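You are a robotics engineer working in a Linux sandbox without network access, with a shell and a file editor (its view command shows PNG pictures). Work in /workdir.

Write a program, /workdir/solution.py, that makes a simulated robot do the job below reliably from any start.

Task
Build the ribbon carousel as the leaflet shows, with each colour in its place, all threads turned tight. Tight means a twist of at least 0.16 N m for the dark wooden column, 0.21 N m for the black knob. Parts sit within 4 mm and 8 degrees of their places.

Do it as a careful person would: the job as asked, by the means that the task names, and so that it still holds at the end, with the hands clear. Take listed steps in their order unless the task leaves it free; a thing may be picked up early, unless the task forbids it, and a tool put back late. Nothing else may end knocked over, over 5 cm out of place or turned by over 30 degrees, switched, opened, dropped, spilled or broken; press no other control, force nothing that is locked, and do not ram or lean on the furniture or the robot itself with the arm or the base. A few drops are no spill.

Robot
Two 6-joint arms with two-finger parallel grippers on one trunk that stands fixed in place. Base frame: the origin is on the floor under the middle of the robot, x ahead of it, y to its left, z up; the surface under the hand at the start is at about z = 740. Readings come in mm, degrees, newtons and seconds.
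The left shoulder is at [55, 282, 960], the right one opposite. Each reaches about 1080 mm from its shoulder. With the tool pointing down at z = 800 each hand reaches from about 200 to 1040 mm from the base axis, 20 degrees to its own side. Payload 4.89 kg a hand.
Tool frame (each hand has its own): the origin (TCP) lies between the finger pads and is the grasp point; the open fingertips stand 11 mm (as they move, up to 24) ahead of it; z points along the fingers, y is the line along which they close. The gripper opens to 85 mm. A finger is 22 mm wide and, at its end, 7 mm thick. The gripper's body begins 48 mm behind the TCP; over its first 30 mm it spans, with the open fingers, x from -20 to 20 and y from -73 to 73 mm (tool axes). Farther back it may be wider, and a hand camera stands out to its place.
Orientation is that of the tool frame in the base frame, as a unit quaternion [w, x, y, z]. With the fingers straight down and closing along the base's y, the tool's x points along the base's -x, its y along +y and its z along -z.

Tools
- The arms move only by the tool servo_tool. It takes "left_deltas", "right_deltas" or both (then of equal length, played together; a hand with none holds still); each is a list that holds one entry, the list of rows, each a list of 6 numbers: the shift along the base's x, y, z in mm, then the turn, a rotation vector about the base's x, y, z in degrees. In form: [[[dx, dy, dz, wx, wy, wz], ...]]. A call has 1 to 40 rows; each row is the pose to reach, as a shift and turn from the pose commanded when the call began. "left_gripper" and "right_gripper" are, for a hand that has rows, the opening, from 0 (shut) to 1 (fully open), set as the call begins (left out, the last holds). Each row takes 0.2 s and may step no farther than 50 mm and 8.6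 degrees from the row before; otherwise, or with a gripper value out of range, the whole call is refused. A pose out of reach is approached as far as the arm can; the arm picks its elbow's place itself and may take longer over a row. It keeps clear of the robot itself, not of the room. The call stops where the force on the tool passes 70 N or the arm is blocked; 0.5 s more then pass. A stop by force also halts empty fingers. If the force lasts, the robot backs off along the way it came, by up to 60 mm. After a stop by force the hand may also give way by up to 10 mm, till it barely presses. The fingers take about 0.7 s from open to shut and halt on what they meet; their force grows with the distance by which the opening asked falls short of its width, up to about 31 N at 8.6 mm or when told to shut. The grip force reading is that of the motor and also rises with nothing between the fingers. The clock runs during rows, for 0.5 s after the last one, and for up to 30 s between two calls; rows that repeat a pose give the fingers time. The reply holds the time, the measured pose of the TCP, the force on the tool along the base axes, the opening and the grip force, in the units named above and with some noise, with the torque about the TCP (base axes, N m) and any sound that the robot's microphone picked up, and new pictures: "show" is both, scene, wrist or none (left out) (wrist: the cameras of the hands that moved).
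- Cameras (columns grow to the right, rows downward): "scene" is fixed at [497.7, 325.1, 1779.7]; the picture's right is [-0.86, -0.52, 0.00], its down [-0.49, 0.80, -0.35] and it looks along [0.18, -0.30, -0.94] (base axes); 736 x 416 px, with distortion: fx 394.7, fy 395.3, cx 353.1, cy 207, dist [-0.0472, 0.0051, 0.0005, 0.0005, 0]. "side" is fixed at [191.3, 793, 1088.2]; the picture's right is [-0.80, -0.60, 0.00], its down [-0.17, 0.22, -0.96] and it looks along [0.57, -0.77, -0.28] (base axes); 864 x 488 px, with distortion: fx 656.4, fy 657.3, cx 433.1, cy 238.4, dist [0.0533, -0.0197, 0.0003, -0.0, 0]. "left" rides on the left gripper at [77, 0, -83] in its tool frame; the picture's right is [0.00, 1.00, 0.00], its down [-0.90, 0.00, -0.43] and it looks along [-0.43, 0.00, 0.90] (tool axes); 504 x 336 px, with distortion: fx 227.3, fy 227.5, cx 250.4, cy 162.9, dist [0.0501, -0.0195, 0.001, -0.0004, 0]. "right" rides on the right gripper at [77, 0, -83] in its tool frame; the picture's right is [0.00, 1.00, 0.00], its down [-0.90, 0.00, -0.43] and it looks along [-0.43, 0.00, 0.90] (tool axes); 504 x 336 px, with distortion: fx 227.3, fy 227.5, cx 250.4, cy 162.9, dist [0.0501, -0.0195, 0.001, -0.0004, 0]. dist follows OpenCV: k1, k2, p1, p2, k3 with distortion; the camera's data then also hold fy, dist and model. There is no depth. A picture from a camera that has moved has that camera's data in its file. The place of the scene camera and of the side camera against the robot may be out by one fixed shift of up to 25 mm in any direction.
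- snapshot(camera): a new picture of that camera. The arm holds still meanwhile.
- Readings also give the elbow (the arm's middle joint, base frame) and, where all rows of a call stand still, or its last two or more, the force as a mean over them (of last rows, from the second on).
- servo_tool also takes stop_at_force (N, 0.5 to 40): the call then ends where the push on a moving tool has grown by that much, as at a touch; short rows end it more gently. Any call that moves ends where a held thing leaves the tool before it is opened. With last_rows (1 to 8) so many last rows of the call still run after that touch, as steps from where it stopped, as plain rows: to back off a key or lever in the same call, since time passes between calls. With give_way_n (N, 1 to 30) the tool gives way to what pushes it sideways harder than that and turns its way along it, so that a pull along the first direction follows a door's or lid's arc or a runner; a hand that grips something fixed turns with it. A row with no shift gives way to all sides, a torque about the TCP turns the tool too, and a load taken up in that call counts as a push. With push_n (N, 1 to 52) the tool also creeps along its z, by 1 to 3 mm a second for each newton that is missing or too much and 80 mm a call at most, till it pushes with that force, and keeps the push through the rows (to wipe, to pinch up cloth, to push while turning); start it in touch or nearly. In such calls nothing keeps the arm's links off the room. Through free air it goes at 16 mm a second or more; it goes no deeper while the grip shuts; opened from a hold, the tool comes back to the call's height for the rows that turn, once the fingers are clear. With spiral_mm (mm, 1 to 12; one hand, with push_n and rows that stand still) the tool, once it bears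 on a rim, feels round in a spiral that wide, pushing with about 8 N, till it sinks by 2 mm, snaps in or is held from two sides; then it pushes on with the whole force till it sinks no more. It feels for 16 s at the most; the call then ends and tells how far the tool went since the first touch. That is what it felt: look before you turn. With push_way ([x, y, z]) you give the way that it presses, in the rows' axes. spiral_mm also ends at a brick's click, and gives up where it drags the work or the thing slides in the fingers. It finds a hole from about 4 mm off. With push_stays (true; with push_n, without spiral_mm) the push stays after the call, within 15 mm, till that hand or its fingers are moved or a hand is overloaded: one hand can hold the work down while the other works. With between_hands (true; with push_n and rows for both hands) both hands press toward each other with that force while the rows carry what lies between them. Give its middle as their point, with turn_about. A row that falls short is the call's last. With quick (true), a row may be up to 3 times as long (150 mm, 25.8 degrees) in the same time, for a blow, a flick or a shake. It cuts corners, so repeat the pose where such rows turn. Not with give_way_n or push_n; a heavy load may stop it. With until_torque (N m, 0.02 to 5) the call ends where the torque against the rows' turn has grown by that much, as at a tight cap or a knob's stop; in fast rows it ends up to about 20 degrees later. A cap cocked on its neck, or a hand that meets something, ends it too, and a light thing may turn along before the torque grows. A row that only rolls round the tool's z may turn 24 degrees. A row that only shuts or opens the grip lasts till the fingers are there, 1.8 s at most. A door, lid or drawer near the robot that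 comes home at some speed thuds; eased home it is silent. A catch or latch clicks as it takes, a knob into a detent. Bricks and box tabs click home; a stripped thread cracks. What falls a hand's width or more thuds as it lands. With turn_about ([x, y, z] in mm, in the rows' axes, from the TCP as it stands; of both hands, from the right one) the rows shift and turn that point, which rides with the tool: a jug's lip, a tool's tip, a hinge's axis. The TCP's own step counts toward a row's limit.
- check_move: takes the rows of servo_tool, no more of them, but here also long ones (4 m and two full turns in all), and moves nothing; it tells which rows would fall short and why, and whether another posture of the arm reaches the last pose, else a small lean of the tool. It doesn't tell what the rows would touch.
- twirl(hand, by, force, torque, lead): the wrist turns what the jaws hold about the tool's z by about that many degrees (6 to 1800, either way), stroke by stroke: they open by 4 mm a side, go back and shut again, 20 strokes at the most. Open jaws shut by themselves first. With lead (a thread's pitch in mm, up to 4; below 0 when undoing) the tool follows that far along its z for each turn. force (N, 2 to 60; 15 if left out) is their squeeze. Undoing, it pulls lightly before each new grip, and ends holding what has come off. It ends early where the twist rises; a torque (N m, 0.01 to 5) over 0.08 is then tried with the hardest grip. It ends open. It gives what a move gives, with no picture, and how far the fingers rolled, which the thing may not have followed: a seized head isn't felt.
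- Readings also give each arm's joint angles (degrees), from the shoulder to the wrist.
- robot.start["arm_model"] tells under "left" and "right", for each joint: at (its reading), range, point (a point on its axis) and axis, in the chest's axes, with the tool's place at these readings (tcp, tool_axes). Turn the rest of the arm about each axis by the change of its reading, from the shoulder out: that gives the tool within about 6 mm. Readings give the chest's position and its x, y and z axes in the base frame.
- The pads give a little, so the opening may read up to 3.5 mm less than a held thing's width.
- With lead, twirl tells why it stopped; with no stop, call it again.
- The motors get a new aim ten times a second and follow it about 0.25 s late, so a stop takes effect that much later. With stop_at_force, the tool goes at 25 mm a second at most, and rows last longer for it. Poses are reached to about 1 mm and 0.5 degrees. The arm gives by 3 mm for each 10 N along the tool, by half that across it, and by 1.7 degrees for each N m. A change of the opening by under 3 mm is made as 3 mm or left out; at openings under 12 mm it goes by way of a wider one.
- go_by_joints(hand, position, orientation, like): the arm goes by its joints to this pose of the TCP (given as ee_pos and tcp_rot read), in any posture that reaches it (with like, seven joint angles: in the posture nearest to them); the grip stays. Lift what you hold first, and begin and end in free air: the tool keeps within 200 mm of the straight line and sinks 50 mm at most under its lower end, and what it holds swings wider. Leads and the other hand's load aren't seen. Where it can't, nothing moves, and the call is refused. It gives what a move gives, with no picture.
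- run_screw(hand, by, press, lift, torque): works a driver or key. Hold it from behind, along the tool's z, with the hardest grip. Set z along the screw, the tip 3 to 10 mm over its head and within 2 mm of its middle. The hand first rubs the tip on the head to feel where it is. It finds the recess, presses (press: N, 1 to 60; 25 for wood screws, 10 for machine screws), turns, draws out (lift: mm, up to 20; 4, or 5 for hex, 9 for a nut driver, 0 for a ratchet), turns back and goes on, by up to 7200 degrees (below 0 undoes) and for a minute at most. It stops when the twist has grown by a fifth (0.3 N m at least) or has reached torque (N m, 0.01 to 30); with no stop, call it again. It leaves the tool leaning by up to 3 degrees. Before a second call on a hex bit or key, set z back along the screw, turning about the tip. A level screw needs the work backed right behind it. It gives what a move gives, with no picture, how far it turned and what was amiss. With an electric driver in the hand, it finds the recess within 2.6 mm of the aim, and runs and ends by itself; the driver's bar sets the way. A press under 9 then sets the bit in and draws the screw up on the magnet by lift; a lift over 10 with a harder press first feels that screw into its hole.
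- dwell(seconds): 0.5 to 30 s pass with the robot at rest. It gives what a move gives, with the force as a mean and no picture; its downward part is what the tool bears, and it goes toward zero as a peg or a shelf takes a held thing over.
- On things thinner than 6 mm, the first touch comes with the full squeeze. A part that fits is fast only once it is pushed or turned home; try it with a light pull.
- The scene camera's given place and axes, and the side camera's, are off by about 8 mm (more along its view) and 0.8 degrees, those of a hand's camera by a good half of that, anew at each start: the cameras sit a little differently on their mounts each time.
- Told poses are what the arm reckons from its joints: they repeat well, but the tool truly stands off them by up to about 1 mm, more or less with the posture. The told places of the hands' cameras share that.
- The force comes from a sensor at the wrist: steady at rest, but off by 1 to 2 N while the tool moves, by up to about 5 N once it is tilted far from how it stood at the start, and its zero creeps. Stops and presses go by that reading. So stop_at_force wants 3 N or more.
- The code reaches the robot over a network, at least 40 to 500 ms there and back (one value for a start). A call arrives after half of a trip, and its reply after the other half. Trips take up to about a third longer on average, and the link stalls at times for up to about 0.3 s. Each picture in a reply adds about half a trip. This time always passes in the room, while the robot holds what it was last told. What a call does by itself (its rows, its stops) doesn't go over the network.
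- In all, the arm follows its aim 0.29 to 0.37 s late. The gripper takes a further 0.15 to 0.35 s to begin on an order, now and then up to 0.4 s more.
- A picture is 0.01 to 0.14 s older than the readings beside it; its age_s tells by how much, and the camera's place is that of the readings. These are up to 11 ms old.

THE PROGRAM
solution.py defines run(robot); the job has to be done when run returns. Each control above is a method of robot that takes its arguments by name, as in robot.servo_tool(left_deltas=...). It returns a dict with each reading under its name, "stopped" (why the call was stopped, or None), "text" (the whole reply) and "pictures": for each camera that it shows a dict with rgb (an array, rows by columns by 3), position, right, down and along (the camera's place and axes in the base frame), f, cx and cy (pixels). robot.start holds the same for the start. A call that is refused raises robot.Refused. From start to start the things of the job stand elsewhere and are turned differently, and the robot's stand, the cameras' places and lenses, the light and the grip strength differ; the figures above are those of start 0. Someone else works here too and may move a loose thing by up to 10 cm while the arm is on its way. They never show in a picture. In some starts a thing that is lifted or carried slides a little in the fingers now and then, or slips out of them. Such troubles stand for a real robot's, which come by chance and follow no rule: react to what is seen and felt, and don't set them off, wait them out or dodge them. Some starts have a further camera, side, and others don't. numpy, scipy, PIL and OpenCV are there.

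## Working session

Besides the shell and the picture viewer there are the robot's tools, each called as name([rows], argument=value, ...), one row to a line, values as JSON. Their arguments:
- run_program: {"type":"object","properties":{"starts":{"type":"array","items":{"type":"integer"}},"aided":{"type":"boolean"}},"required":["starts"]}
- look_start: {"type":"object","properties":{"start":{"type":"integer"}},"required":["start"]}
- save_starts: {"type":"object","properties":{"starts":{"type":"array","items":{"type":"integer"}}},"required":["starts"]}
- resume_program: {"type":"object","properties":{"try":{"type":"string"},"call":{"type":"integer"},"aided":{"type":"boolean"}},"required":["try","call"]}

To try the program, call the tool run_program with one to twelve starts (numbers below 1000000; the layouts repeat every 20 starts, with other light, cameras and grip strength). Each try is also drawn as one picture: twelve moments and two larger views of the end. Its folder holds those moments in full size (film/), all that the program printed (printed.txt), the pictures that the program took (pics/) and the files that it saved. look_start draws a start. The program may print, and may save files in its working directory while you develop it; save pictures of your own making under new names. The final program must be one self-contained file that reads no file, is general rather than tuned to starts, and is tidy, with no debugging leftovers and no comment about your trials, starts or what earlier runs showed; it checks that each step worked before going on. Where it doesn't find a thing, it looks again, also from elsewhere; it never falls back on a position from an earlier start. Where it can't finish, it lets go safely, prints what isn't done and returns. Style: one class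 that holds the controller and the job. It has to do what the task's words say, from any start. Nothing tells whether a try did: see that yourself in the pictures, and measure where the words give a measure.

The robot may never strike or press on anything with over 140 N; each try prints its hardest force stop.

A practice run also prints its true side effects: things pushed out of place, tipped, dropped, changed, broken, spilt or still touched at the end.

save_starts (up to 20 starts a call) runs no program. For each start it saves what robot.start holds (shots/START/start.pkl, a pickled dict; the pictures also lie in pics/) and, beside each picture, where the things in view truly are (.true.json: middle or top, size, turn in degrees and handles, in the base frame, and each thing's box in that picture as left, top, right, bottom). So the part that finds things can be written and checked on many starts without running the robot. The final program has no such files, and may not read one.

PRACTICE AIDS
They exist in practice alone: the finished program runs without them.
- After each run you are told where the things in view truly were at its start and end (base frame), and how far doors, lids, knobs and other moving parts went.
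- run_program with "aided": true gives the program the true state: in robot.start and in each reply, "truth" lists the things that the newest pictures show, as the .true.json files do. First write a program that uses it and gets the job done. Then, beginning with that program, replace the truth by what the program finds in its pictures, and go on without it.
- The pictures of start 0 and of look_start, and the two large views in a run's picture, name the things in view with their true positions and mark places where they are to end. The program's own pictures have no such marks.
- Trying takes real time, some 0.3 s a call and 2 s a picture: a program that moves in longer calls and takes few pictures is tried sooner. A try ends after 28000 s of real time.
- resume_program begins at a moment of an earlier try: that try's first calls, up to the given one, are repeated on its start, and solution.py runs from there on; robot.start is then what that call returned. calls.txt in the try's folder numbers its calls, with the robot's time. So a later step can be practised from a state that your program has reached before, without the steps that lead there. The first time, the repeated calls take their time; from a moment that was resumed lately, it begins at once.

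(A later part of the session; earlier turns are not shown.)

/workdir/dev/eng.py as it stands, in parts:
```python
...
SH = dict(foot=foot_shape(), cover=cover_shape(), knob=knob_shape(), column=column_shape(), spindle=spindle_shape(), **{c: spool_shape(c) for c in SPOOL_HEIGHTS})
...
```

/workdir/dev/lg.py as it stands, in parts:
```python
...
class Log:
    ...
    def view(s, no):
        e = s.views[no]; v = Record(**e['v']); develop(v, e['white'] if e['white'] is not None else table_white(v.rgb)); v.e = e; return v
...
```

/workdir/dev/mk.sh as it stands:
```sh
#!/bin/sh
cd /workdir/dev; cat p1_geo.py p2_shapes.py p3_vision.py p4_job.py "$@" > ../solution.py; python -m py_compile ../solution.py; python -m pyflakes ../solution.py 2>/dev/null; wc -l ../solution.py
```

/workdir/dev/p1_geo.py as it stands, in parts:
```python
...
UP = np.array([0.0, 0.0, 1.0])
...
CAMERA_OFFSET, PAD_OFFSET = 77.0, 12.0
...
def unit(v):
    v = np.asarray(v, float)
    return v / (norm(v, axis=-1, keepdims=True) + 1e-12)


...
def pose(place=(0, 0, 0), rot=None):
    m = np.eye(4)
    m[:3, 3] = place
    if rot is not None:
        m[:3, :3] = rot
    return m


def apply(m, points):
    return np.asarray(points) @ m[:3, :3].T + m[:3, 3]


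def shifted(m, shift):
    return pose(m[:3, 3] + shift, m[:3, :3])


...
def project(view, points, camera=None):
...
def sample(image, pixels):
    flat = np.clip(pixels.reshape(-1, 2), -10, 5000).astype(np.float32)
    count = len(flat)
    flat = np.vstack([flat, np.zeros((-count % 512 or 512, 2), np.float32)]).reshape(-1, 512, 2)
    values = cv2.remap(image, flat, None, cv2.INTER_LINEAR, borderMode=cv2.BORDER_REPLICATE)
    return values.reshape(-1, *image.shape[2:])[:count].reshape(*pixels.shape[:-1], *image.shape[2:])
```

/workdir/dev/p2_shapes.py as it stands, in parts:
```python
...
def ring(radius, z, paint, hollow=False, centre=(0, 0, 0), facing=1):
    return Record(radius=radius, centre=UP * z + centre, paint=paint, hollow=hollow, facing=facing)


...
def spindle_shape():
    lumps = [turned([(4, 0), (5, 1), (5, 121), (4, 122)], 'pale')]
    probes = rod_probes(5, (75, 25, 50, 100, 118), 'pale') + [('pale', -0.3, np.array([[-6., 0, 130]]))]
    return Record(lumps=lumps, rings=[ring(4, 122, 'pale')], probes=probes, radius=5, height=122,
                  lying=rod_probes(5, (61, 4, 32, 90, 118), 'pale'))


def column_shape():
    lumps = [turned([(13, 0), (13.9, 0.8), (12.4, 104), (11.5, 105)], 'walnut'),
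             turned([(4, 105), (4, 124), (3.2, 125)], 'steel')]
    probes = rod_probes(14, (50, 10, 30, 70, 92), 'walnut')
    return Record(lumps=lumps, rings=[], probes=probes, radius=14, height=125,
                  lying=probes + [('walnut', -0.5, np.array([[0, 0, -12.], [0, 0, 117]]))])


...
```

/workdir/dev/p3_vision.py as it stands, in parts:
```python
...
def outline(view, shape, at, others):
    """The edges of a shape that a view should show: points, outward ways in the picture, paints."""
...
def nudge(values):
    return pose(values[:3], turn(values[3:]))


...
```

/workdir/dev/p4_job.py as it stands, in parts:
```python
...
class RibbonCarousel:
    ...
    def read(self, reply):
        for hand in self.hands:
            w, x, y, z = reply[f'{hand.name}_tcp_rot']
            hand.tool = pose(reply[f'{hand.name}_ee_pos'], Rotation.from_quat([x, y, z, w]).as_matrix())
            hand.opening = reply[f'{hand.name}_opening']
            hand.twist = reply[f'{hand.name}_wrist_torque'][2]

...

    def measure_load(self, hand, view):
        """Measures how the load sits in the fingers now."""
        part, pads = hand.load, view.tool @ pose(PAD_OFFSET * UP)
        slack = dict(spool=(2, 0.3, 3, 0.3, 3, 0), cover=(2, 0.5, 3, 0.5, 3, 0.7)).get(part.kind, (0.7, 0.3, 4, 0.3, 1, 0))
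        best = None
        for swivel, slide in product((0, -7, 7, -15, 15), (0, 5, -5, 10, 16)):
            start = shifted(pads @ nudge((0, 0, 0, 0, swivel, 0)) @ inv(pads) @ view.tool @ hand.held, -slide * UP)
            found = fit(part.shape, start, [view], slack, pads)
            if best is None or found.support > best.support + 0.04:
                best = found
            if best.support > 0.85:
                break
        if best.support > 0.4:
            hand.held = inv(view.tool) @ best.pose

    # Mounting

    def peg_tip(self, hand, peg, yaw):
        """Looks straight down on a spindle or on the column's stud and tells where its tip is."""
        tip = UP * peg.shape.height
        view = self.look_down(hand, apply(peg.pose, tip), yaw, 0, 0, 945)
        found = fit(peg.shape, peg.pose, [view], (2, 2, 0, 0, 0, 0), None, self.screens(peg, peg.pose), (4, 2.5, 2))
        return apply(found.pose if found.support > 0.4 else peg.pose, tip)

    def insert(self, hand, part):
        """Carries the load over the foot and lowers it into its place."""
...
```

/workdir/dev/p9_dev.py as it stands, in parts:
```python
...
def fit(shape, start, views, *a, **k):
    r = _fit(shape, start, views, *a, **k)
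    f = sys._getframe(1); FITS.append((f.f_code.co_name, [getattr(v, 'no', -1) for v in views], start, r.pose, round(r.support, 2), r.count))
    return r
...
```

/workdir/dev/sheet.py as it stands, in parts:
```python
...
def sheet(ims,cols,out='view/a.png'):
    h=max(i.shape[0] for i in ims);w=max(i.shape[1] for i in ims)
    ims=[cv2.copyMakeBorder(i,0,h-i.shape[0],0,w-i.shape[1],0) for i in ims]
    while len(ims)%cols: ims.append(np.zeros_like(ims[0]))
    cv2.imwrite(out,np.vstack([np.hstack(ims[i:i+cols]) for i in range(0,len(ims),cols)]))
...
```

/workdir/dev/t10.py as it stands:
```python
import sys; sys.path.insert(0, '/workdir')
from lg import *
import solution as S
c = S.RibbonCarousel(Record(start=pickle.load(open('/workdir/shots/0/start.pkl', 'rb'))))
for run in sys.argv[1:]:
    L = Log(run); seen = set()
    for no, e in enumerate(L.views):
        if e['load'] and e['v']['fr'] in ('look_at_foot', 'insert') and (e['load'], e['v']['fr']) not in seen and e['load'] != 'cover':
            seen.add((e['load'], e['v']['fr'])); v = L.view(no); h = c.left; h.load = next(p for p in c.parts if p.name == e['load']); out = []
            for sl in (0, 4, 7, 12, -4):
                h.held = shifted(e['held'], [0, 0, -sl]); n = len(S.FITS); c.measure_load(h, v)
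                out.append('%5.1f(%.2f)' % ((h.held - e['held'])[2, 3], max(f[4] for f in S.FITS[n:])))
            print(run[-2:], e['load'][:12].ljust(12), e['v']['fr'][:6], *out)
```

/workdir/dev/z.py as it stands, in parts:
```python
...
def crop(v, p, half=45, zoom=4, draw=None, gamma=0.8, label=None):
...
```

```bash
cd /workdir/dev && cat > t11.py <<'EOF'
import sys; sys.path.insert(0, '/workdir')
from lg import *
ims = []
for run in ('012_start52', '012_start46'):
    L = Log(run); seen = set()
    for no, e in enumerate(L.views):
        if e['load'] and 'spindle' in e['load'] and e['v']['fr'] in ('look_at_foot', 'insert') and e['v']['fr'] not in seen:
            seen.add(e['v']['fr']); v = L.view(no); at = v.tool @ e['held']
            pts, ways, paints = outline(v, SH['spindle'], at, [])
            ims.append(crop(v, apply(at, (0, 0, 80)), 75, 3, [(project(v, apply(at, pts)), (0, 0, 255))]))
sheet(ims, 4, '/workdir/view/a.png')
EOF
python t11.py
```

```text
(no output)
```

View /workdir/view/a.png

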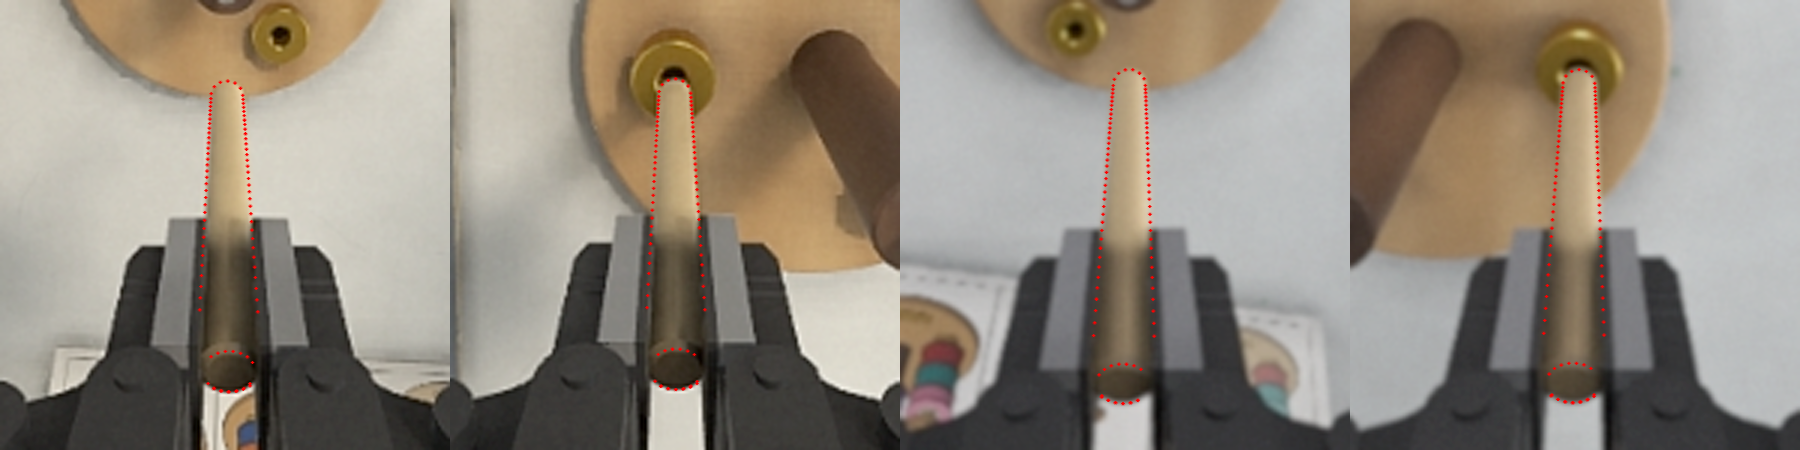

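```bash
cd /workdir/dev && python - <<'EOF'
s = open('p2_shapes.py').read()
s = s.replace("rings=[ring(4, 122, 'pale')]", "rings=[]")
open('p2_shapes.py', 'w').write(s)
s = open('p3_vision.py').read()
s += '''

def shaded_end(view, shape, at):
    """How far a held rod's top, dark between the pads, lies beyond where it is expected along its axis."""
    far_side = -unit(apply(inv(at), view.camera[:3, 3]) * (1, 1, 0)) * (shape.radius - 1)
    beyond = np.arange(-20, 20.1, 0.5)
    brightness = sample(view.hsv[2], project(view, apply(at, far_side + np.outer(shape.height + beyond, UP))))
    steps = (brightness[6:] - brightness[:-6]) / (brightness[6:] + 0.2)
    return beyond[3 + steps.argmax()] if steps.max() > 0.25 else 0.0
'''
open('p3_vision.py', 'w').write(s)
s = open('p4_job.py').read()
a = s.index('    def measure_load'); b = s.index('    # Mounting')
s = s[:a] + '''    def measure_load(self, hand, view):
        """Measures how the load sits in the fingers now, where it may have slid or swivelled."""
        part, pads = hand.load, view.tool @ pose(PAD_OFFSET * UP)
        at, slides = view.tool @ hand.held, (0, 5, -5, 10, 16)
        if part.kind == 'spindle':
            at, slides = at @ pose(UP * shaded_end(view, part.shape, at)), [0]
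        slack = dict(spool=(2, 0.3, 3, 0.3, 3, 0), cover=(2, 0.5, 3, 0.5, 3, 0.7),
                     spindle=(0.7, 0.3, 0.2, 0.3, 1, 0)).get(part.kind, (0.7, 0.3, 4, 0.3, 1, 0))
        best = None
        for swivel, slide in product((0, -7, 7, -15, 15), slides):
            start = shifted(pads @ nudge((0, 0, 0, 0, swivel, 0)) @ inv(pads) @ at, -slide * UP)
            found = fit(part.shape, start, [view], slack, pads)
            if best is None or found.support > best.support + 0.04:
                best = found
            if best.support > 0.85:
                break
        if best.support > 0.4:
            hand.held = inv(view.tool) @ best.pose

''' + s[b:]
open('p4_job.py', 'w').write(s)
EOF
./mk.sh p9_dev.py; python t10.py 012_start52 012_start46 | grep spindl
```

```text
1272 ../solution.py
52 back spindle look_a  -0.0(0.75)  -0.0(0.75)  -0.0(0.75)  -0.0(0.75)  -0.0(0.75)
52 back spindle insert  -0.0(0.68)  -0.0(0.68)   0.0(0.68)   0.0(0.68)  -0.0(0.68)
52 left spindle look_a   0.0(0.75)   0.0(0.75)   0.0(0.75)   0.0(0.75)   0.0(0.75)
52 left spindle insert  -0.5(0.74)  -0.5(0.74)   0.0(0.75)   0.0(0.75)  -0.5(0.74)
52 right spindl look_a   0.0(0.73)   0.0(0.73)   0.0(0.73)   0.0(0.74)   0.0(0.74)
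52 right spindl insert  -0.0(0.67)  -0.0(0.67)   0.0(0.67)   0.0(0.67)  -0.0(0.67)
46 back spindle look_a   0.0(0.72)   0.0(0.72)   0.0(0.72)   0.0(0.72)   0.5(0.72)
46 back spindle insert  -0.0(0.69)  -0.0(0.69)  -0.0(0.70)  -0.0(0.69)  -0.0(0.68)
46 left spindle look_a   0.5(0.78)   0.5(0.77)   0.5(0.79)   0.5(0.76)   0.5(0.78)
46 left spindle insert  -0.0(0.71)   0.0(0.71)   0.0(0.71)   0.0(0.73)  -0.0(0.71)
46 right spindl look_a   0.5(0.76)   0.5(0.78)   0.5(0.76)   1.0(0.75)   0.5(0.79)
46 right spindl insert  -1.0(0.66)  -1.0(0.67)  -0.5(0.70)  -0.5(0.71)  -1.0(0.67)
```

run_program(starts=[66,68,76,67,71,79,63,70,60,69,75,73], aided=true)

```text
start 66: the program ran to its end; ended at 1138 s after 561 calls; force stops 0; side effects: none; picture: runs/014_start66/film.png
truly, at the start (base frame, mm): carousel foot middle [791.0, -35.0, 758.0], turned -1.0 degrees; wooden spindle middle [622.0, -423.0, 807.0], turned -101.0 degrees; wooden spindle middle [695.0, -437.0, 807.0], turned -101.0 degrees; wooden spindle middle [769.0, -452.0, 807.0], turned -101.0 degrees; purple ribbon spool middle [926.0, 334.0, 766.0], turned -82.0 degrees; yellow ribbon spool middle [831.0, 325.0, 765.0], turned 14.0 degrees; red ribbon spool middle [711.0, 203.0, 761.0], turned 87.0 degrees; teal ribbon spool middle [683.0, 397.0, 759.0], turned 180.0 degrees; pink ribbon spool middle [755.0, 347.0, 756.0], turned -90.0 degrees; blue ribbon spool middle [755.0, 265.0, 761.0], turned -90.0 degrees; orange ribbon spool middle [840.0, 243.0, 760.0], turned 54.0 degrees; green ribbon spool middle [592.0, 136.0, 755.0], turned 70.0 degrees; three-armed cover middle [851.0, -341.0, 760.0], turned -101.0 degrees; dark wooden column middle [696.0, -356.0, 808.0], turned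 -101.0 degrees; black knob middle [717.0, -231.0, 758.0], turned 177.0 degrees; carousel parts board middle [757.0, -358.0, 751.0], turned -101.0 degrees
truly, at the end (base frame, mm): carousel foot middle [791.0, -35.0, 758.0], turned -1.0 degrees; wooden spindle middle [836.0, -66.0, 821.0], turned -101.0 degrees; wooden spindle middle [794.0, 18.0, 821.0], turned -102.0 degrees; wooden spindle middle [743.0, -60.0, 821.0], turned -101.0 degrees; purple ribbon spool middle [793.0, 17.0, 798.0], turned -126.0 degrees; yellow ribbon spool middle [795.0, 18.0, 837.0], turned 58.0 degrees; red ribbon spool middle [743.0, -61.0, 791.0], turned 85.0 degrees; teal ribbon spool middle [743.0, -60.0, 820.0], turned 179.0 degrees; pink ribbon spool middle [743.0, -60.0, 844.0], turned -90.0 degrees; blue ribbon spool middle [837.0, -64.0, 792.0], turned -106.0 degrees; orange ribbon spool middle [836.0, -65.0, 821.0], turned 38.0 degrees; green ribbon spool middle [836.0, -66.0, 844.0], turned 68.0 degrees; three-armed cover middle [802.0, -44.0, 869.0], turned -127.0 degrees; dark wooden column middle [791.0, -35.0, 823.0], turned -102.0 degrees; black knob middle [791.0, -35.0, 886.0], turned 137.0 degrees; carousel parts board middle [757.0, -358.0, 751.0], turned -101.0 degrees
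The carousel is built.

start 68: the program ran to its end; ended at 1268 s after 622 calls; force stops 0; side effects: none; picture: runs/014_start68/film.png
truly, at the start (base frame, mm): carousel foot middle [776.0, 83.0, 758.0], turned -93.0 degrees; wooden spindle middle [639.0, -288.0, 807.0], turned -92.0 degrees; wooden spindle middle [714.0, -290.0, 807.0], turned -92.0 degrees; wooden spindle middle [789.0, -292.0, 807.0], turned -92.0 degrees; purple ribbon spool middle [647.0, 375.0, 767.0], turned 59.0 degrees; yellow ribbon spool middle [840.0, 506.0, 765.0], turned -97.0 degrees; red ribbon spool middle [739.0, 327.0, 761.0], turned -98.0 degrees; teal ribbon spool middle [656.0, 474.0, 760.0], turned -79.0 degrees; pink ribbon spool middle [735.0, 508.0, 756.0], turned -61.0 degrees; blue ribbon spool middle [745.0, 413.0, 761.0], turned -88.0 degrees; orange ribbon spool middle [827.0, 389.0, 760.0], turned -24.0 degrees; green ribbon spool middle [651.0, 279.0, 755.0], turned -122.0 degrees; three-armed cover middle [851.0, -169.0, 760.0], turned -92.0 degrees; dark wooden column middle [702.0, -210.0, 808.0], turned -92.0 degrees; black knob middle [853.0, -301.0, 758.0], turned 26.0 degrees; ribbon spool board middle [745.0, 413.0, 743.0], turned -88.0 degrees
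truly, at the end (base frame, mm): carousel foot middle [776.0, 82.0, 758.0], turned -94.0 degrees; wooden spindle middle [745.0, 38.0, 821.0], turned -84.0 degrees; wooden spindle middle [830.0, 77.0, 821.0], turned -60.0 degrees; wooden spindle middle [754.0, 131.0, 821.0], turned -83.0 degrees; purple ribbon spool middle [830.0, 78.0, 797.0], turned 59.0 degrees; yellow ribbon spool middle [830.0, 77.0, 837.0], turned -99.0 degrees; red ribbon spool middle [753.0, 130.0, 791.0], turned -134.0 degrees; teal ribbon spool middle [753.0, 131.0, 820.0], turned -97.0 degrees; pink ribbon spool middle [754.0, 131.0, 844.0], turned -77.0 degrees; blue ribbon spool middle [745.0, 37.0, 791.0], turned -61.0 degrees; orange ribbon spool middle [745.0, 38.0, 820.0], turned -20.0 degrees; green ribbon spool middle [745.0, 38.0, 844.0], turned -114.0 degrees; three-armed cover middle [771.0, 95.0, 869.0], turned 22.0 degrees; dark wooden column middle [776.0, 82.0, 823.0], turned -95.0 degrees; black knob middle [776.0, 82.0, 886.0], turned 1.0 degrees; closet door middle [627.0, -616.0, 1056.0], slid to 880.0 (shut 0.0, open 880.0)
truly, parts that move: closet door slides from 0 (shut) to 880 (open) mm: 880 at the start, 880 to 880 on the way, 880 at the end
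Trouble: the orange spool has moved.
Trouble: the right hand did not get where it should.
The carousel is built.

start 76: the program ran to its end; ended at 1109 s after 572 calls; force stops 0; side effects: none; picture: runs/014_start76/film.png
truly, at the start (base frame, mm): carousel foot middle [773.0, -17.0, 758.0], turned -155.0 degrees; wooden spindle middle [664.0, -394.0, 807.0], turned -85.0 degrees; wooden spindle middle [739.0, -387.0, 807.0], turned -85.0 degrees; wooden spindle middle [814.0, -380.0, 807.0], turned -85.0 degrees; purple ribbon spool middle [582.0, 204.0, 766.0], turned -114.0 degrees; yellow ribbon spool middle [827.0, 404.0, 765.0], turned -175.0 degrees; red ribbon spool middle [755.0, 233.0, 761.0], turned -90.0 degrees; teal ribbon spool middle [582.0, 381.0, 759.0], turned 94.0 degrees; pink ribbon spool middle [697.0, 308.0, 756.0], turned -83.0 degrees; blue ribbon spool middle [823.0, 309.0, 761.0], turned 86.0 degrees; orange ribbon spool middle [848.0, 229.0, 760.0], turned 36.0 degrees; green ribbon spool middle [682.0, 183.0, 755.0], turned 14.0 degrees; three-armed cover middle [861.0, -251.0, 760.0], turned -85.0 degrees; dark wooden column middle [717.0, -309.0, 808.0], turned -85.0 degrees; black knob middle [757.0, -181.0, 758.0], turned -131.0 degrees; carousel parts board middle [775.0, -294.0, 751.0], turned -85.0 degrees
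truly, at the end (base frame, mm): carousel foot middle [773.0, -17.0, 758.0], turned -155.0 degrees; wooden spindle middle [793.0, -67.0, 821.0], turned -99.0 degrees; wooden spindle middle [807.0, 25.0, 821.0], turned -76.0 degrees; wooden spindle middle [720.0, -9.0, 821.0], turned -99.0 degrees; purple ribbon spool middle [793.0, -67.0, 798.0], turned -164.0 degrees; yellow ribbon spool middle [793.0, -68.0, 838.0], turned 164.0 degrees; red ribbon spool middle [805.0, 26.0, 791.0], turned -66.0 degrees; teal ribbon spool middle [806.0, 25.0, 820.0], turned 103.0 degrees; pink ribbon spool middle [808.0, 25.0, 844.0], turned -74.0 degrees; blue ribbon spool middle [720.0, -11.0, 791.0], turned 79.0 degrees; orange ribbon spool middle [720.0, -10.0, 820.0], turned 29.0 degrees; green ribbon spool middle [720.0, -8.0, 844.0], turned 8.0 degrees; three-armed cover middle [782.0, -7.0, 869.0], turned -42.0 degrees; dark wooden column middle [773.0, -17.0, 823.0], turned -90.0 degrees; black knob middle [773.0, -17.0, 886.0], turned -159.0 degrees; closet door middle [627.0, -716.0, 1056.0], slid to 880.0 (shut 0.0, open 880.0)
truly, parts that move: closet door slides from 0 (shut) to 880 (open) mm: 880 at the start, 880 to 880 on the way, 880 at the end
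The carousel is built.

start 67: the program ran to its end; ended at 1002 s after 597 calls; force stops 0; side effects: none; picture: runs/014_start67/film.png
truly, at the start (base frame, mm): carousel foot middle [712.0, -48.0, 758.0], turned 22.0 degrees; wooden spindle middle [534.0, -406.0, 807.0], turned -88.0 degrees; wooden spindle middle [609.0, -403.0, 807.0], turned -88.0 degrees; wooden spindle middle [684.0, -400.0, 807.0], turned -88.0 degrees; purple ribbon spool middle [570.0, 307.0, 767.0], turned -21.0 degrees; yellow ribbon spool middle [755.0, 408.0, 765.0], turned -86.0 degrees; red ribbon spool middle [684.0, 244.0, 761.0], turned 154.0 degrees; teal ribbon spool middle [477.0, 380.0, 758.0], turned 75.0 degrees; pink ribbon spool middle [662.0, 414.0, 756.0], turned -132.0 degrees; blue ribbon spool middle [662.0, 337.0, 761.0], turned -91.0 degrees; orange ribbon spool middle [766.0, 268.0, 760.0], turned 11.0 degrees; green ribbon spool middle [586.0, 205.0, 756.0], turned -106.0 degrees; three-armed cover middle [738.0, -273.0, 760.0], turned -88.0 degrees; dark wooden column middle [591.0, -324.0, 808.0], turned -88.0 degrees; black knob middle [464.0, -451.0, 756.0], turned -59.0 degrees; ribbon spool board middle [655.0, 320.0, 743.0], turned -86.0 degrees
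truly, at the end (base frame, mm): carousel foot middle [712.0, -48.0, 758.0], turned 22.0 degrees; wooden spindle middle [675.0, -89.0, 821.0], turned -79.0 degrees; wooden spindle middle [764.0, -60.0, 821.0], turned -79.0 degrees; wooden spindle middle [695.0, 3.0, 821.0], turned -57.0 degrees; purple ribbon spool middle [693.0, 2.0, 798.0], turned -42.0 degrees; yellow ribbon spool middle [695.0, 3.0, 838.0], turned -110.0 degrees; red ribbon spool middle [677.0, -90.0, 792.0], turned 162.0 degrees; teal ribbon spool middle [676.0, -89.0, 821.0], turned -8.0 degrees; pink ribbon spool middle [675.0, -88.0, 845.0], turned -126.0 degrees; blue ribbon spool middle [764.0, -58.0, 792.0], turned -116.0 degrees; orange ribbon spool middle [765.0, -60.0, 821.0], turned 7.0 degrees; green ribbon spool middle [764.0, -61.0, 845.0], turned -100.0 degrees; three-armed cover middle [724.0, -53.0, 869.0], turned -106.0 degrees; dark wooden column middle [712.0, -48.0, 823.0], turned -81.0 degrees; black knob middle [712.0, -48.0, 886.0], turned 120.0 degrees; closet door middle [527.0, -716.0, 1056.0], slid to 880.0 (shut 0.0, open 880.0)
truly, parts that move: closet door slides from 0 (shut) to 880 (open) mm: 880 at the start, 880 to 880 on the way, 880 at the end
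Trouble: the right hand did not get where it should.
The carousel is built.

start 71: the program ran to its end; ended at 1191 s after 601 calls; force stops 0; side effects: none; picture: runs/014_start71/film.png
truly, at the start (base frame, mm): carousel foot middle [678.0, 82.0, 758.0], turned -110.0 degrees; wooden spindle middle [585.0, -305.0, 807.0], turned -90.0 degrees; wooden spindle middle [660.0, -305.0, 807.0], turned -90.0 degrees; wooden spindle middle [735.0, -305.0, 807.0], turned -90.0 degrees; purple ribbon spool middle [565.0, 328.0, 767.0], turned -39.0 degrees; yellow ribbon spool middle [745.0, 511.0, 765.0], turned 28.0 degrees; red ribbon spool middle [664.0, 335.0, 761.0], turned -168.0 degrees; teal ribbon spool middle [572.0, 531.0, 760.0], turned 7.0 degrees; pink ribbon spool middle [803.0, 345.0, 756.0], turned 52.0 degrees; blue ribbon spool middle [716.0, 418.0, 761.0], turned -141.0 degrees; orange ribbon spool middle [788.0, 433.0, 760.0], turned 179.0 degrees; green ribbon spool middle [654.0, 532.0, 756.0], turned 31.0 degrees; three-armed cover middle [794.0, -180.0, 760.0], turned -90.0 degrees; dark wooden column middle [645.0, -225.0, 808.0], turned -90.0 degrees; black knob middle [576.0, -64.0, 755.0], turned -167.0 degrees; carousel parts board middle [705.0, -215.0, 751.0], turned -90.0 degrees
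truly, at the end (base frame, mm): carousel foot middle [678.0, 83.0, 758.0], turned -110.0 degrees; wooden spindle middle [672.0, 136.0, 821.0], turned -76.0 degrees; wooden spindle middle [635.0, 50.0, 821.0], turned -114.0 degrees; wooden spindle middle [728.0, 61.0, 821.0], turned -99.0 degrees; purple ribbon spool middle [728.0, 62.0, 797.0], turned -47.0 degrees; yellow ribbon spool middle [728.0, 61.0, 837.0], turned 22.0 degrees; red ribbon spool middle [670.0, 136.0, 791.0], turned 160.0 degrees; teal ribbon spool middle [671.0, 136.0, 820.0], turned -44.0 degrees; pink ribbon spool middle [672.0, 137.0, 844.0], turned 16.0 degrees; blue ribbon spool middle [636.0, 49.0, 791.0], turned -130.0 degrees; orange ribbon spool middle [635.0, 50.0, 820.0], turned -172.0 degrees; green ribbon spool middle [635.0, 51.0, 844.0], turned 25.0 degrees; three-armed cover middle [678.0, 96.0, 869.0], turned 4.0 degrees; dark wooden column middle [678.0, 83.0, 823.0], turned -95.0 degrees; black knob middle [678.0, 83.0, 886.0], turned 109.0 degrees; closet door middle [577.0, -616.0, 1056.0], slid to 880.0 (shut 0.0, open 880.0)
truly, parts that move: closet door slides from 0 (shut) to 880 (open) mm: 880 at the start, 880 to 880 on the way, 880 at the end
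Trouble: the blue spool has moved.
Trouble: the right hand did not get where it should.
The carousel is built.

start 79: the program ran to its end; ended at 1381 s after 673 calls; force stops 0; side effects: none; picture: runs/014_start79/film.png
truly, at the start (base frame, mm): carousel foot middle [627.0, 50.0, 758.0], turned 149.0 degrees; wooden spindle middle [507.0, -326.0, 807.0], turned -86.0 degrees; wooden spindle middle [582.0, -320.0, 807.0], turned -86.0 degrees; wooden spindle middle [657.0, -315.0, 807.0], turned -86.0 degrees; purple ribbon spool middle [526.0, 464.0, 767.0], turned 22.0 degrees; yellow ribbon spool middle [625.0, 373.0, 765.0], turned -90.0 degrees; red ribbon spool middle [705.0, 291.0, 761.0], turned -51.0 degrees; teal ribbon spool middle [444.0, 472.0, 760.0], turned 54.0 degrees; pink ribbon spool middle [605.0, 447.0, 756.0], turned -90.0 degrees; blue ribbon spool middle [585.0, 287.0, 761.0], turned -117.0 degrees; orange ribbon spool middle [702.0, 396.0, 760.0], turned 178.0 degrees; green ribbon spool middle [452.0, 273.0, 756.0], turned 134.0 degrees; three-armed cover middle [706.0, -186.0, 760.0], turned -86.0 degrees; dark wooden column middle [561.0, -242.0, 808.0], turned -86.0 degrees; black knob middle [434.0, -316.0, 755.0], turned 93.0 degrees; ribbon spool board middle [605.0, 365.0, 743.0], turned -90.0 degrees
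truly, at the end (base frame, mm): carousel foot middle [626.0, 49.0, 758.0], turned 148.0 degrees; wooden spindle middle [680.0, 45.0, 821.0], turned -88.0 degrees; wooden spindle middle [603.0, 98.0, 821.0], turned -87.0 degrees; wooden spindle middle [596.0, 5.0, 821.0], turned -66.0 degrees; purple ribbon spool middle [597.0, 5.0, 797.0], turned 33.0 degrees; yellow ribbon spool middle [596.0, 5.0, 837.0], turned -77.0 degrees; red ribbon spool middle [680.0, 46.0, 791.0], turned -49.0 degrees; teal ribbon spool middle [681.0, 46.0, 820.0], turned 52.0 degrees; pink ribbon spool middle [680.0, 45.0, 844.0], turned -91.0 degrees; blue ribbon spool middle [601.0, 97.0, 791.0], turned -148.0 degrees; orange ribbon spool middle [603.0, 97.0, 820.0], turned 146.0 degrees; green ribbon spool middle [603.0, 98.0, 844.0], turned 117.0 degrees; three-armed cover middle [640.0, 48.0, 869.0], turned -98.0 degrees; dark wooden column middle [626.0, 49.0, 823.0], turned -87.0 degrees; black knob middle [626.0, 49.0, 886.0], turned -137.0 degrees; closet door middle [477.0, -666.0, 1056.0], slid to 880.0 (shut 0.0, open 880.0)
truly, parts that move: closet door slides from 0 (shut) to 880 (open) mm: 880 at the start, 880 to 880 on the way, 880 at the end
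Trouble: the right hand did not get where it should.
Trouble: the right hand did not get where it should.
Trouble: the black knob turns without coming tight.
The carousel is built.

start 63: the program ran to its end; ended at 1128 s after 596 calls; force stops 0; side effects: none; picture: runs/014_start63/film.png
truly, at the start (base frame, mm): carousel foot middle [602.0, 80.0, 758.0], turned -32.0 degrees; wooden spindle middle [535.0, -355.0, 807.0], turned -90.0 degrees; wooden spindle middle [610.0, -355.0, 807.0], turned -90.0 degrees; wooden spindle middle [685.0, -355.0, 807.0], turned -90.0 degrees; purple ribbon spool middle [550.0, 364.0, 767.0], turned -89.0 degrees; yellow ribbon spool middle [692.0, 431.0, 765.0], turned 88.0 degrees; red ribbon spool middle [754.0, 301.0, 761.0], turned -74.0 degrees; teal ribbon spool middle [548.0, 446.0, 760.0], turned -89.0 degrees; pink ribbon spool middle [625.0, 468.0, 756.0], turned 90.0 degrees; blue ribbon spool middle [671.0, 321.0, 761.0], turned 151.0 degrees; orange ribbon spool middle [763.0, 381.0, 760.0], turned 180.0 degrees; green ribbon spool middle [538.0, 266.0, 756.0], turned 62.0 degrees; three-armed cover middle [744.0, -230.0, 760.0], turned -90.0 degrees; dark wooden column middle [595.0, -275.0, 808.0], turned -90.0 degrees; black knob middle [539.0, -127.0, 755.0], turned -165.0 degrees; carousel parts board middle [655.0, -265.0, 751.0], turned -90.0 degrees
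truly, at the end (base frame, mm): carousel foot middle [602.0, 80.0, 758.0], turned -32.0 degrees; wooden spindle middle [548.0, 84.0, 821.0], turned -88.0 degrees; wooden spindle middle [625.0, 31.0, 821.0], turned -111.0 degrees; wooden spindle middle [632.0, 125.0, 821.0], turned -76.0 degrees; purple ribbon spool middle [631.0, 125.0, 797.0], turned -76.0 degrees; yellow ribbon spool middle [632.0, 125.0, 837.0], turned 100.0 degrees; red ribbon spool middle [548.0, 83.0, 791.0], turned -91.0 degrees; teal ribbon spool middle [548.0, 84.0, 820.0], turned -91.0 degrees; pink ribbon spool middle [547.0, 85.0, 844.0], turned 87.0 degrees; blue ribbon spool middle [626.0, 32.0, 791.0], turned 134.0 degrees; orange ribbon spool middle [625.0, 31.0, 820.0], turned 148.0 degrees; green ribbon spool middle [624.0, 32.0, 844.0], turned 45.0 degrees; three-armed cover middle [606.0, 68.0, 869.0], turned -157.0 degrees; dark wooden column middle [602.0, 80.0, 823.0], turned -92.0 degrees; black knob middle [602.0, 80.0, 886.0], turned 174.0 degrees; closet door middle [527.0, -666.0, 1056.0], slid to 880.0 (shut 0.0, open 880.0)
truly, parts that move: closet door slides from 0 (shut) to 880 (open) mm: 880 at the start, 880 to 880 on the way, 880 at the end
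The carousel is built.

start 70: the program ran to its end; ended at 1324 s after 732 calls; force stops 0; side effects: none; picture: runs/014_start70/film.png
truly, at the start (base frame, mm): carousel foot middle [733.0, -63.0, 758.0], turned 16.0 degrees; wooden spindle middle [535.0, -405.0, 807.0], turned -90.0 degrees; wooden spindle middle [610.0, -405.0, 807.0], turned -90.0 degrees; wooden spindle middle [685.0, -405.0, 807.0], turned -90.0 degrees; purple ribbon spool middle [717.0, 452.0, 765.0], turned -96.0 degrees; yellow ribbon spool middle [761.0, 238.0, 765.0], turned 84.0 degrees; red ribbon spool middle [655.0, 233.0, 761.0], turned -90.0 degrees; teal ribbon spool middle [493.0, 362.0, 760.0], turned 172.0 degrees; pink ribbon spool middle [636.0, 403.0, 756.0], turned -117.0 degrees; blue ribbon spool middle [618.0, 315.0, 761.0], turned -11.0 degrees; orange ribbon spool middle [722.0, 317.0, 760.0], turned 22.0 degrees; green ribbon spool middle [505.0, 193.0, 756.0], turned 123.0 degrees; three-armed cover middle [744.0, -280.0, 760.0], turned -90.0 degrees; dark wooden column middle [595.0, -325.0, 808.0], turned -90.0 degrees; black knob middle [623.0, -247.0, 758.0], turned 97.0 degrees; ribbon spool board middle [655.0, 315.0, 743.0], turned -90.0 degrees
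truly, at the end (base frame, mm): carousel foot middle [732.0, -64.0, 758.0], turned 16.0 degrees; wooden spindle middle [693.0, -100.0, 821.0], turned -85.0 degrees; wooden spindle middle [784.0, -80.0, 821.0], turned -85.0 degrees; wooden spindle middle [721.0, -11.0, 821.0], turned -85.0 degrees; purple ribbon spool middle [719.0, -11.0, 797.0], turned -134.0 degrees; yellow ribbon spool middle [721.0, -11.0, 837.0], turned 53.0 degrees; red ribbon spool middle [694.0, -102.0, 791.0], turned -73.0 degrees; teal ribbon spool middle [693.0, -100.0, 820.0], turned -171.0 degrees; pink ribbon spool middle [692.0, -100.0, 844.0], turned -115.0 degrees; blue ribbon spool middle [784.0, -79.0, 791.0], turned -13.0 degrees; orange ribbon spool middle [784.0, -79.0, 820.0], turned 22.0 degrees; green ribbon spool middle [784.0, -81.0, 844.0], turned 130.0 degrees; three-armed cover middle [745.0, -69.0, 869.0], turned -111.0 degrees; dark wooden column middle [732.0, -64.0, 823.0], turned -81.0 degrees; black knob middle [732.0, -64.0, 886.0], turned 22.0 degrees; closet door middle [527.0, -716.0, 1056.0], slid to 880.0 (shut 0.0, open 880.0)
truly, parts that move: closet door slides from 0 (shut) to 880 (open) mm: 880 at the start, 880 to 880 on the way, 880 at the end
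Trouble: the purple spool has moved.
Trouble: the black knob would not go into its place.
Trouble: the fingers missed the black knob.
Trouble: the right hand did not get where it should.
The carousel is built.

start 60: the program ran to its end; ended at 1103 s after 571 calls; force stops 0; side effects: none; picture: runs/014_start60/film.png
truly, at the start (base frame, mm): carousel foot middle [711.0, 71.0, 758.0], turned -91.0 degrees; wooden spindle middle [579.0, -282.0, 807.0], turned -100.0 degrees; wooden spindle middle [653.0, -294.0, 807.0], turned -100.0 degrees; wooden spindle middle [727.0, -307.0, 807.0], turned -100.0 degrees; purple ribbon spool middle [637.0, 382.0, 767.0], turned -96.0 degrees; yellow ribbon spool middle [665.0, 467.0, 765.0], turned -40.0 degrees; red ribbon spool middle [705.0, 283.0, 761.0], turned -90.0 degrees; teal ribbon spool middle [529.0, 375.0, 758.0], turned -135.0 degrees; pink ribbon spool middle [780.0, 290.0, 756.0], turned -53.0 degrees; blue ribbon spool middle [742.0, 451.0, 761.0], turned -8.0 degrees; orange ribbon spool middle [810.0, 365.0, 760.0], turned -90.0 degrees; green ribbon spool middle [586.0, 232.0, 755.0], turned -35.0 degrees; three-armed cover middle [806.0, -193.0, 760.0], turned -100.0 degrees; dark wooden column middle [652.0, -213.0, 808.0], turned -100.0 degrees; black knob middle [578.0, -398.0, 752.0], turned 91.0 degrees; carousel parts board middle [712.0, -213.0, 751.0], turned -100.0 degrees
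truly, at the end (base frame, mm): carousel foot middle [711.0, 71.0, 758.0], turned -91.0 degrees; wooden spindle middle [681.0, 26.0, 821.0], turned -80.0 degrees; wooden spindle middle [765.0, 67.0, 821.0], turned -103.0 degrees; wooden spindle middle [688.0, 120.0, 821.0], turned -107.0 degrees; purple ribbon spool middle [766.0, 68.0, 798.0], turned -98.0 degrees; yellow ribbon spool middle [766.0, 66.0, 838.0], turned -41.0 degrees; red ribbon spool middle [686.0, 119.0, 791.0], turned -129.0 degrees; teal ribbon spool middle [688.0, 119.0, 820.0], turned -151.0 degrees; pink ribbon spool middle [689.0, 120.0, 844.0], turned -66.0 degrees; blue ribbon spool middle [682.0, 26.0, 792.0], turned 4.0 degrees; orange ribbon spool middle [682.0, 26.0, 821.0], turned -61.0 degrees; green ribbon spool middle [680.0, 26.0, 844.0], turned -21.0 degrees; three-armed cover middle [725.0, 69.0, 869.0], turned -98.0 degrees; dark wooden column middle [711.0, 71.0, 823.0], turned -100.0 degrees; black knob middle [711.0, 71.0, 886.0], turned 84.0 degrees; closet door middle [577.0, -666.0, 1056.0], slid to 880.0 (shut 0.0, open 880.0)
truly, parts that move: closet door slides from 0 (shut) to 880 (open) mm: 880 at the start, 880 to 880 on the way, 880 at the end
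The carousel is built.

start 69: the program ran to its end; ended at 1094 s after 611 calls; force stops 0; side effects: none; picture: runs/014_start69/film.png
truly, at the start (base frame, mm): carousel foot middle [553.0, 93.0, 758.0], turned 16.0 degrees; wooden spindle middle [506.0, -314.0, 807.0], turned -78.0 degrees; wooden spindle middle [579.0, -298.0, 807.0], turned -78.0 degrees; wooden spindle middle [653.0, -283.0, 807.0], turned -78.0 degrees; purple ribbon spool middle [463.0, 492.0, 767.0], turned -105.0 degrees; yellow ribbon spool middle [710.0, 521.0, 765.0], turned -94.0 degrees; red ribbon spool middle [605.0, 333.0, 761.0], turned -90.0 degrees; teal ribbon spool middle [430.0, 416.0, 758.0], turned 164.0 degrees; pink ribbon spool middle [710.0, 326.0, 756.0], turned -3.0 degrees; blue ribbon spool middle [605.0, 415.0, 761.0], turned -90.0 degrees; orange ribbon spool middle [706.0, 452.0, 760.0], turned -176.0 degrees; green ribbon spool middle [461.0, 326.0, 756.0], turned 83.0 degrees; three-armed cover middle [684.0, -148.0, 760.0], turned -78.0 degrees; dark wooden column middle [548.0, -223.0, 808.0], turned -78.0 degrees; black knob middle [475.0, -244.0, 758.0], turned 155.0 degrees; ribbon spool board middle [605.0, 415.0, 743.0], turned -90.0 degrees
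truly, at the end (base frame, mm): carousel foot middle [553.0, 93.0, 758.0], turned 16.0 degrees; wooden spindle middle [605.0, 80.0, 821.0], turned -77.0 degrees; wooden spindle middle [516.0, 54.0, 821.0], turned -77.0 degrees; wooden spindle middle [538.0, 145.0, 821.0], turned -62.0 degrees; purple ribbon spool middle [538.0, 145.0, 797.0], turned -133.0 degrees; yellow ribbon spool middle [539.0, 145.0, 837.0], turned -123.0 degrees; red ribbon spool middle [516.0, 54.0, 791.0], turned -74.0 degrees; teal ribbon spool middle [516.0, 53.0, 820.0], turned 46.0 degrees; pink ribbon spool middle [516.0, 54.0, 844.0], turned -2.0 degrees; blue ribbon spool middle [606.0, 80.0, 791.0], turned -89.0 degrees; orange ribbon spool middle [606.0, 80.0, 820.0], turned 140.0 degrees; green ribbon spool middle [606.0, 80.0, 844.0], turned 85.0 degrees; three-armed cover middle [566.0, 89.0, 869.0], turned -104.0 degrees; dark wooden column middle [553.0, 93.0, 823.0], turned -76.0 degrees; black knob middle [553.0, 93.0, 886.0], turned 149.0 degrees; closet door middle [477.0, -616.0, 1056.0], slid to 880.0 (shut 0.0, open 880.0)
truly, parts that move: closet door slides from 0 (shut) to 880 (open) mm: 880 at the start, 880 to 880 on the way, 880 at the end
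Trouble: the purple spool left the fingers.
The carousel is built.

start 75: the program ran to its end; ended at 1005 s after 572 calls; force stops 0; side effects: none; picture: runs/014_start75/film.png
truly, at the start (base frame, mm): carousel foot middle [574.0, 104.0, 758.0], turned 53.0 degrees; wooden spindle middle [485.0, -305.0, 807.0], turned -90.0 degrees; wooden spindle middle [560.0, -305.0, 807.0], turned -90.0 degrees; wooden spindle middle [635.0, -305.0, 807.0], turned -90.0 degrees; purple ribbon spool middle [515.0, 407.0, 767.0], turned -80.0 degrees; yellow ribbon spool middle [715.0, 507.0, 765.0], turned -49.0 degrees; red ribbon spool middle [605.0, 333.0, 761.0], turned -90.0 degrees; teal ribbon spool middle [429.0, 317.0, 758.0], turned 71.0 degrees; pink ribbon spool middle [564.0, 503.0, 756.0], turned 82.0 degrees; blue ribbon spool middle [605.0, 415.0, 761.0], turned -90.0 degrees; orange ribbon spool middle [708.0, 383.0, 760.0], turned -169.0 degrees; green ribbon spool middle [500.0, 333.0, 756.0], turned -90.0 degrees; three-armed cover middle [694.0, -180.0, 760.0], turned -90.0 degrees; dark wooden column middle [545.0, -225.0, 808.0], turned -90.0 degrees; black knob middle [717.0, -270.0, 758.0], turned 5.0 degrees; carousel parts board middle [605.0, -215.0, 751.0], turned -90.0 degrees
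truly, at the end (base frame, mm): carousel foot middle [574.0, 104.0, 758.0], turned 53.0 degrees; wooden spindle middle [625.0, 122.0, 821.0], turned -93.0 degrees; wooden spindle middle [533.0, 140.0, 821.0], turned -93.0 degrees; wooden spindle middle [563.0, 52.0, 821.0], turned -93.0 degrees; purple ribbon spool middle [532.0, 139.0, 798.0], turned -84.0 degrees; yellow ribbon spool middle [534.0, 140.0, 838.0], turned -56.0 degrees; red ribbon spool middle [565.0, 52.0, 792.0], turned -37.0 degrees; teal ribbon spool middle [564.0, 52.0, 821.0], turned -10.0 degrees; pink ribbon spool middle [562.0, 52.0, 845.0], turned 120.0 degrees; blue ribbon spool middle [624.0, 124.0, 792.0], turned -97.0 degrees; orange ribbon spool middle [625.0, 123.0, 821.0], turned -176.0 degrees; green ribbon spool middle [625.0, 121.0, 845.0], turned -96.0 degrees; three-armed cover middle [587.0, 108.0, 869.0], turned -75.0 degrees; dark wooden column middle [574.0, 104.0, 823.0], turned -97.0 degrees; black knob middle [574.0, 104.0, 886.0], turned -24.0 degrees; closet door middle [477.0, -616.0, 1056.0], slid to 880.0 (shut 0.0, open 880.0)
truly, parts that move: closet door slides from 0 (shut) to 880 (open) mm: 880 at the start, 880 to 880 on the way, 880 at the end
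The carousel is built.

start 73: the program ran to its end; ended at 1074 s after 660 calls; force stops 0; side effects: rib knob is still touched; picture: runs/014_start73/film.png
truly, at the start (base frame, mm): carousel foot middle [664.0, 100.0, 758.0], turned -174.0 degrees; wooden spindle middle [582.0, -271.0, 807.0], turned -95.0 degrees; wooden spindle middle [657.0, -278.0, 807.0], turned -95.0 degrees; wooden spindle middle [732.0, -285.0, 807.0], turned -95.0 degrees; purple ribbon spool middle [543.0, 487.0, 767.0], turned -81.0 degrees; yellow ribbon spool middle [786.0, 494.0, 765.0], turned 101.0 degrees; red ribbon spool middle [665.0, 329.0, 761.0], turned 95.0 degrees; teal ribbon spool middle [626.0, 536.0, 760.0], turned -10.0 degrees; pink ribbon spool middle [705.0, 497.0, 756.0], turned -90.0 degrees; blue ribbon spool middle [669.0, 410.0, 761.0], turned 141.0 degrees; orange ribbon spool middle [817.0, 362.0, 760.0], turned 180.0 degrees; green ribbon spool middle [535.0, 285.0, 755.0], turned 140.0 degrees; three-armed cover middle [802.0, -167.0, 760.0], turned -95.0 degrees; dark wooden column middle [650.0, -197.0, 808.0], turned -95.0 degrees; black knob middle [555.0, -95.0, 758.0], turned 144.0 degrees; carousel parts board middle [710.0, -193.0, 751.0], turned -95.0 degrees
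truly, at the end (base frame, mm): carousel foot middle [664.0, 100.0, 758.0], turned -174.0 degrees; wooden spindle middle [615.0, 122.0, 821.0], turned -87.0 degrees; wooden spindle middle [670.0, 46.0, 821.0], turned -91.0 degrees; wooden spindle middle [708.0, 131.0, 821.0], turned -90.0 degrees; purple ribbon spool middle [670.0, 45.0, 797.0], turned -113.0 degrees; yellow ribbon spool middle [670.0, 46.0, 837.0], turned 62.0 degrees; red ribbon spool middle [708.0, 131.0, 791.0], turned 103.0 degrees; teal ribbon spool middle [709.0, 131.0, 820.0], turned -4.0 degrees; pink ribbon spool middle [709.0, 132.0, 844.0], turned -84.0 degrees; blue ribbon spool middle [614.0, 121.0, 791.0], turned 142.0 degrees; orange ribbon spool middle [616.0, 122.0, 820.0], turned -174.0 degrees; green ribbon spool middle [616.0, 122.0, 844.0], turned 145.0 degrees; three-armed cover middle [675.0, 108.0, 869.0], turned -54.0 degrees; dark wooden column middle [664.0, 100.0, 823.0], turned -94.0 degrees; black knob middle [668.0, 297.0, 915.0], turned 26.0 degrees; ribbon spool board middle [705.0, 415.0, 743.0], turned -90.0 degrees
truly, parts that move: closet door slides from 0 (shut) to 880 (open) mm: 880 at the start, 880 to 880 on the way, 880 at the end
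Trouble: the right hand did not get where it should.
Trouble: the black knob does not sit in its place.
Trouble: the fingers did not get round the black knob.
Trouble: the black knob would not go into its place.
Trouble: the black knob has moved.
Trouble: the right hand did not get where it should.
Trouble: the right hand did not get where it should.
Trouble: the right hand did not get where it should.
Not done: black knob.
```

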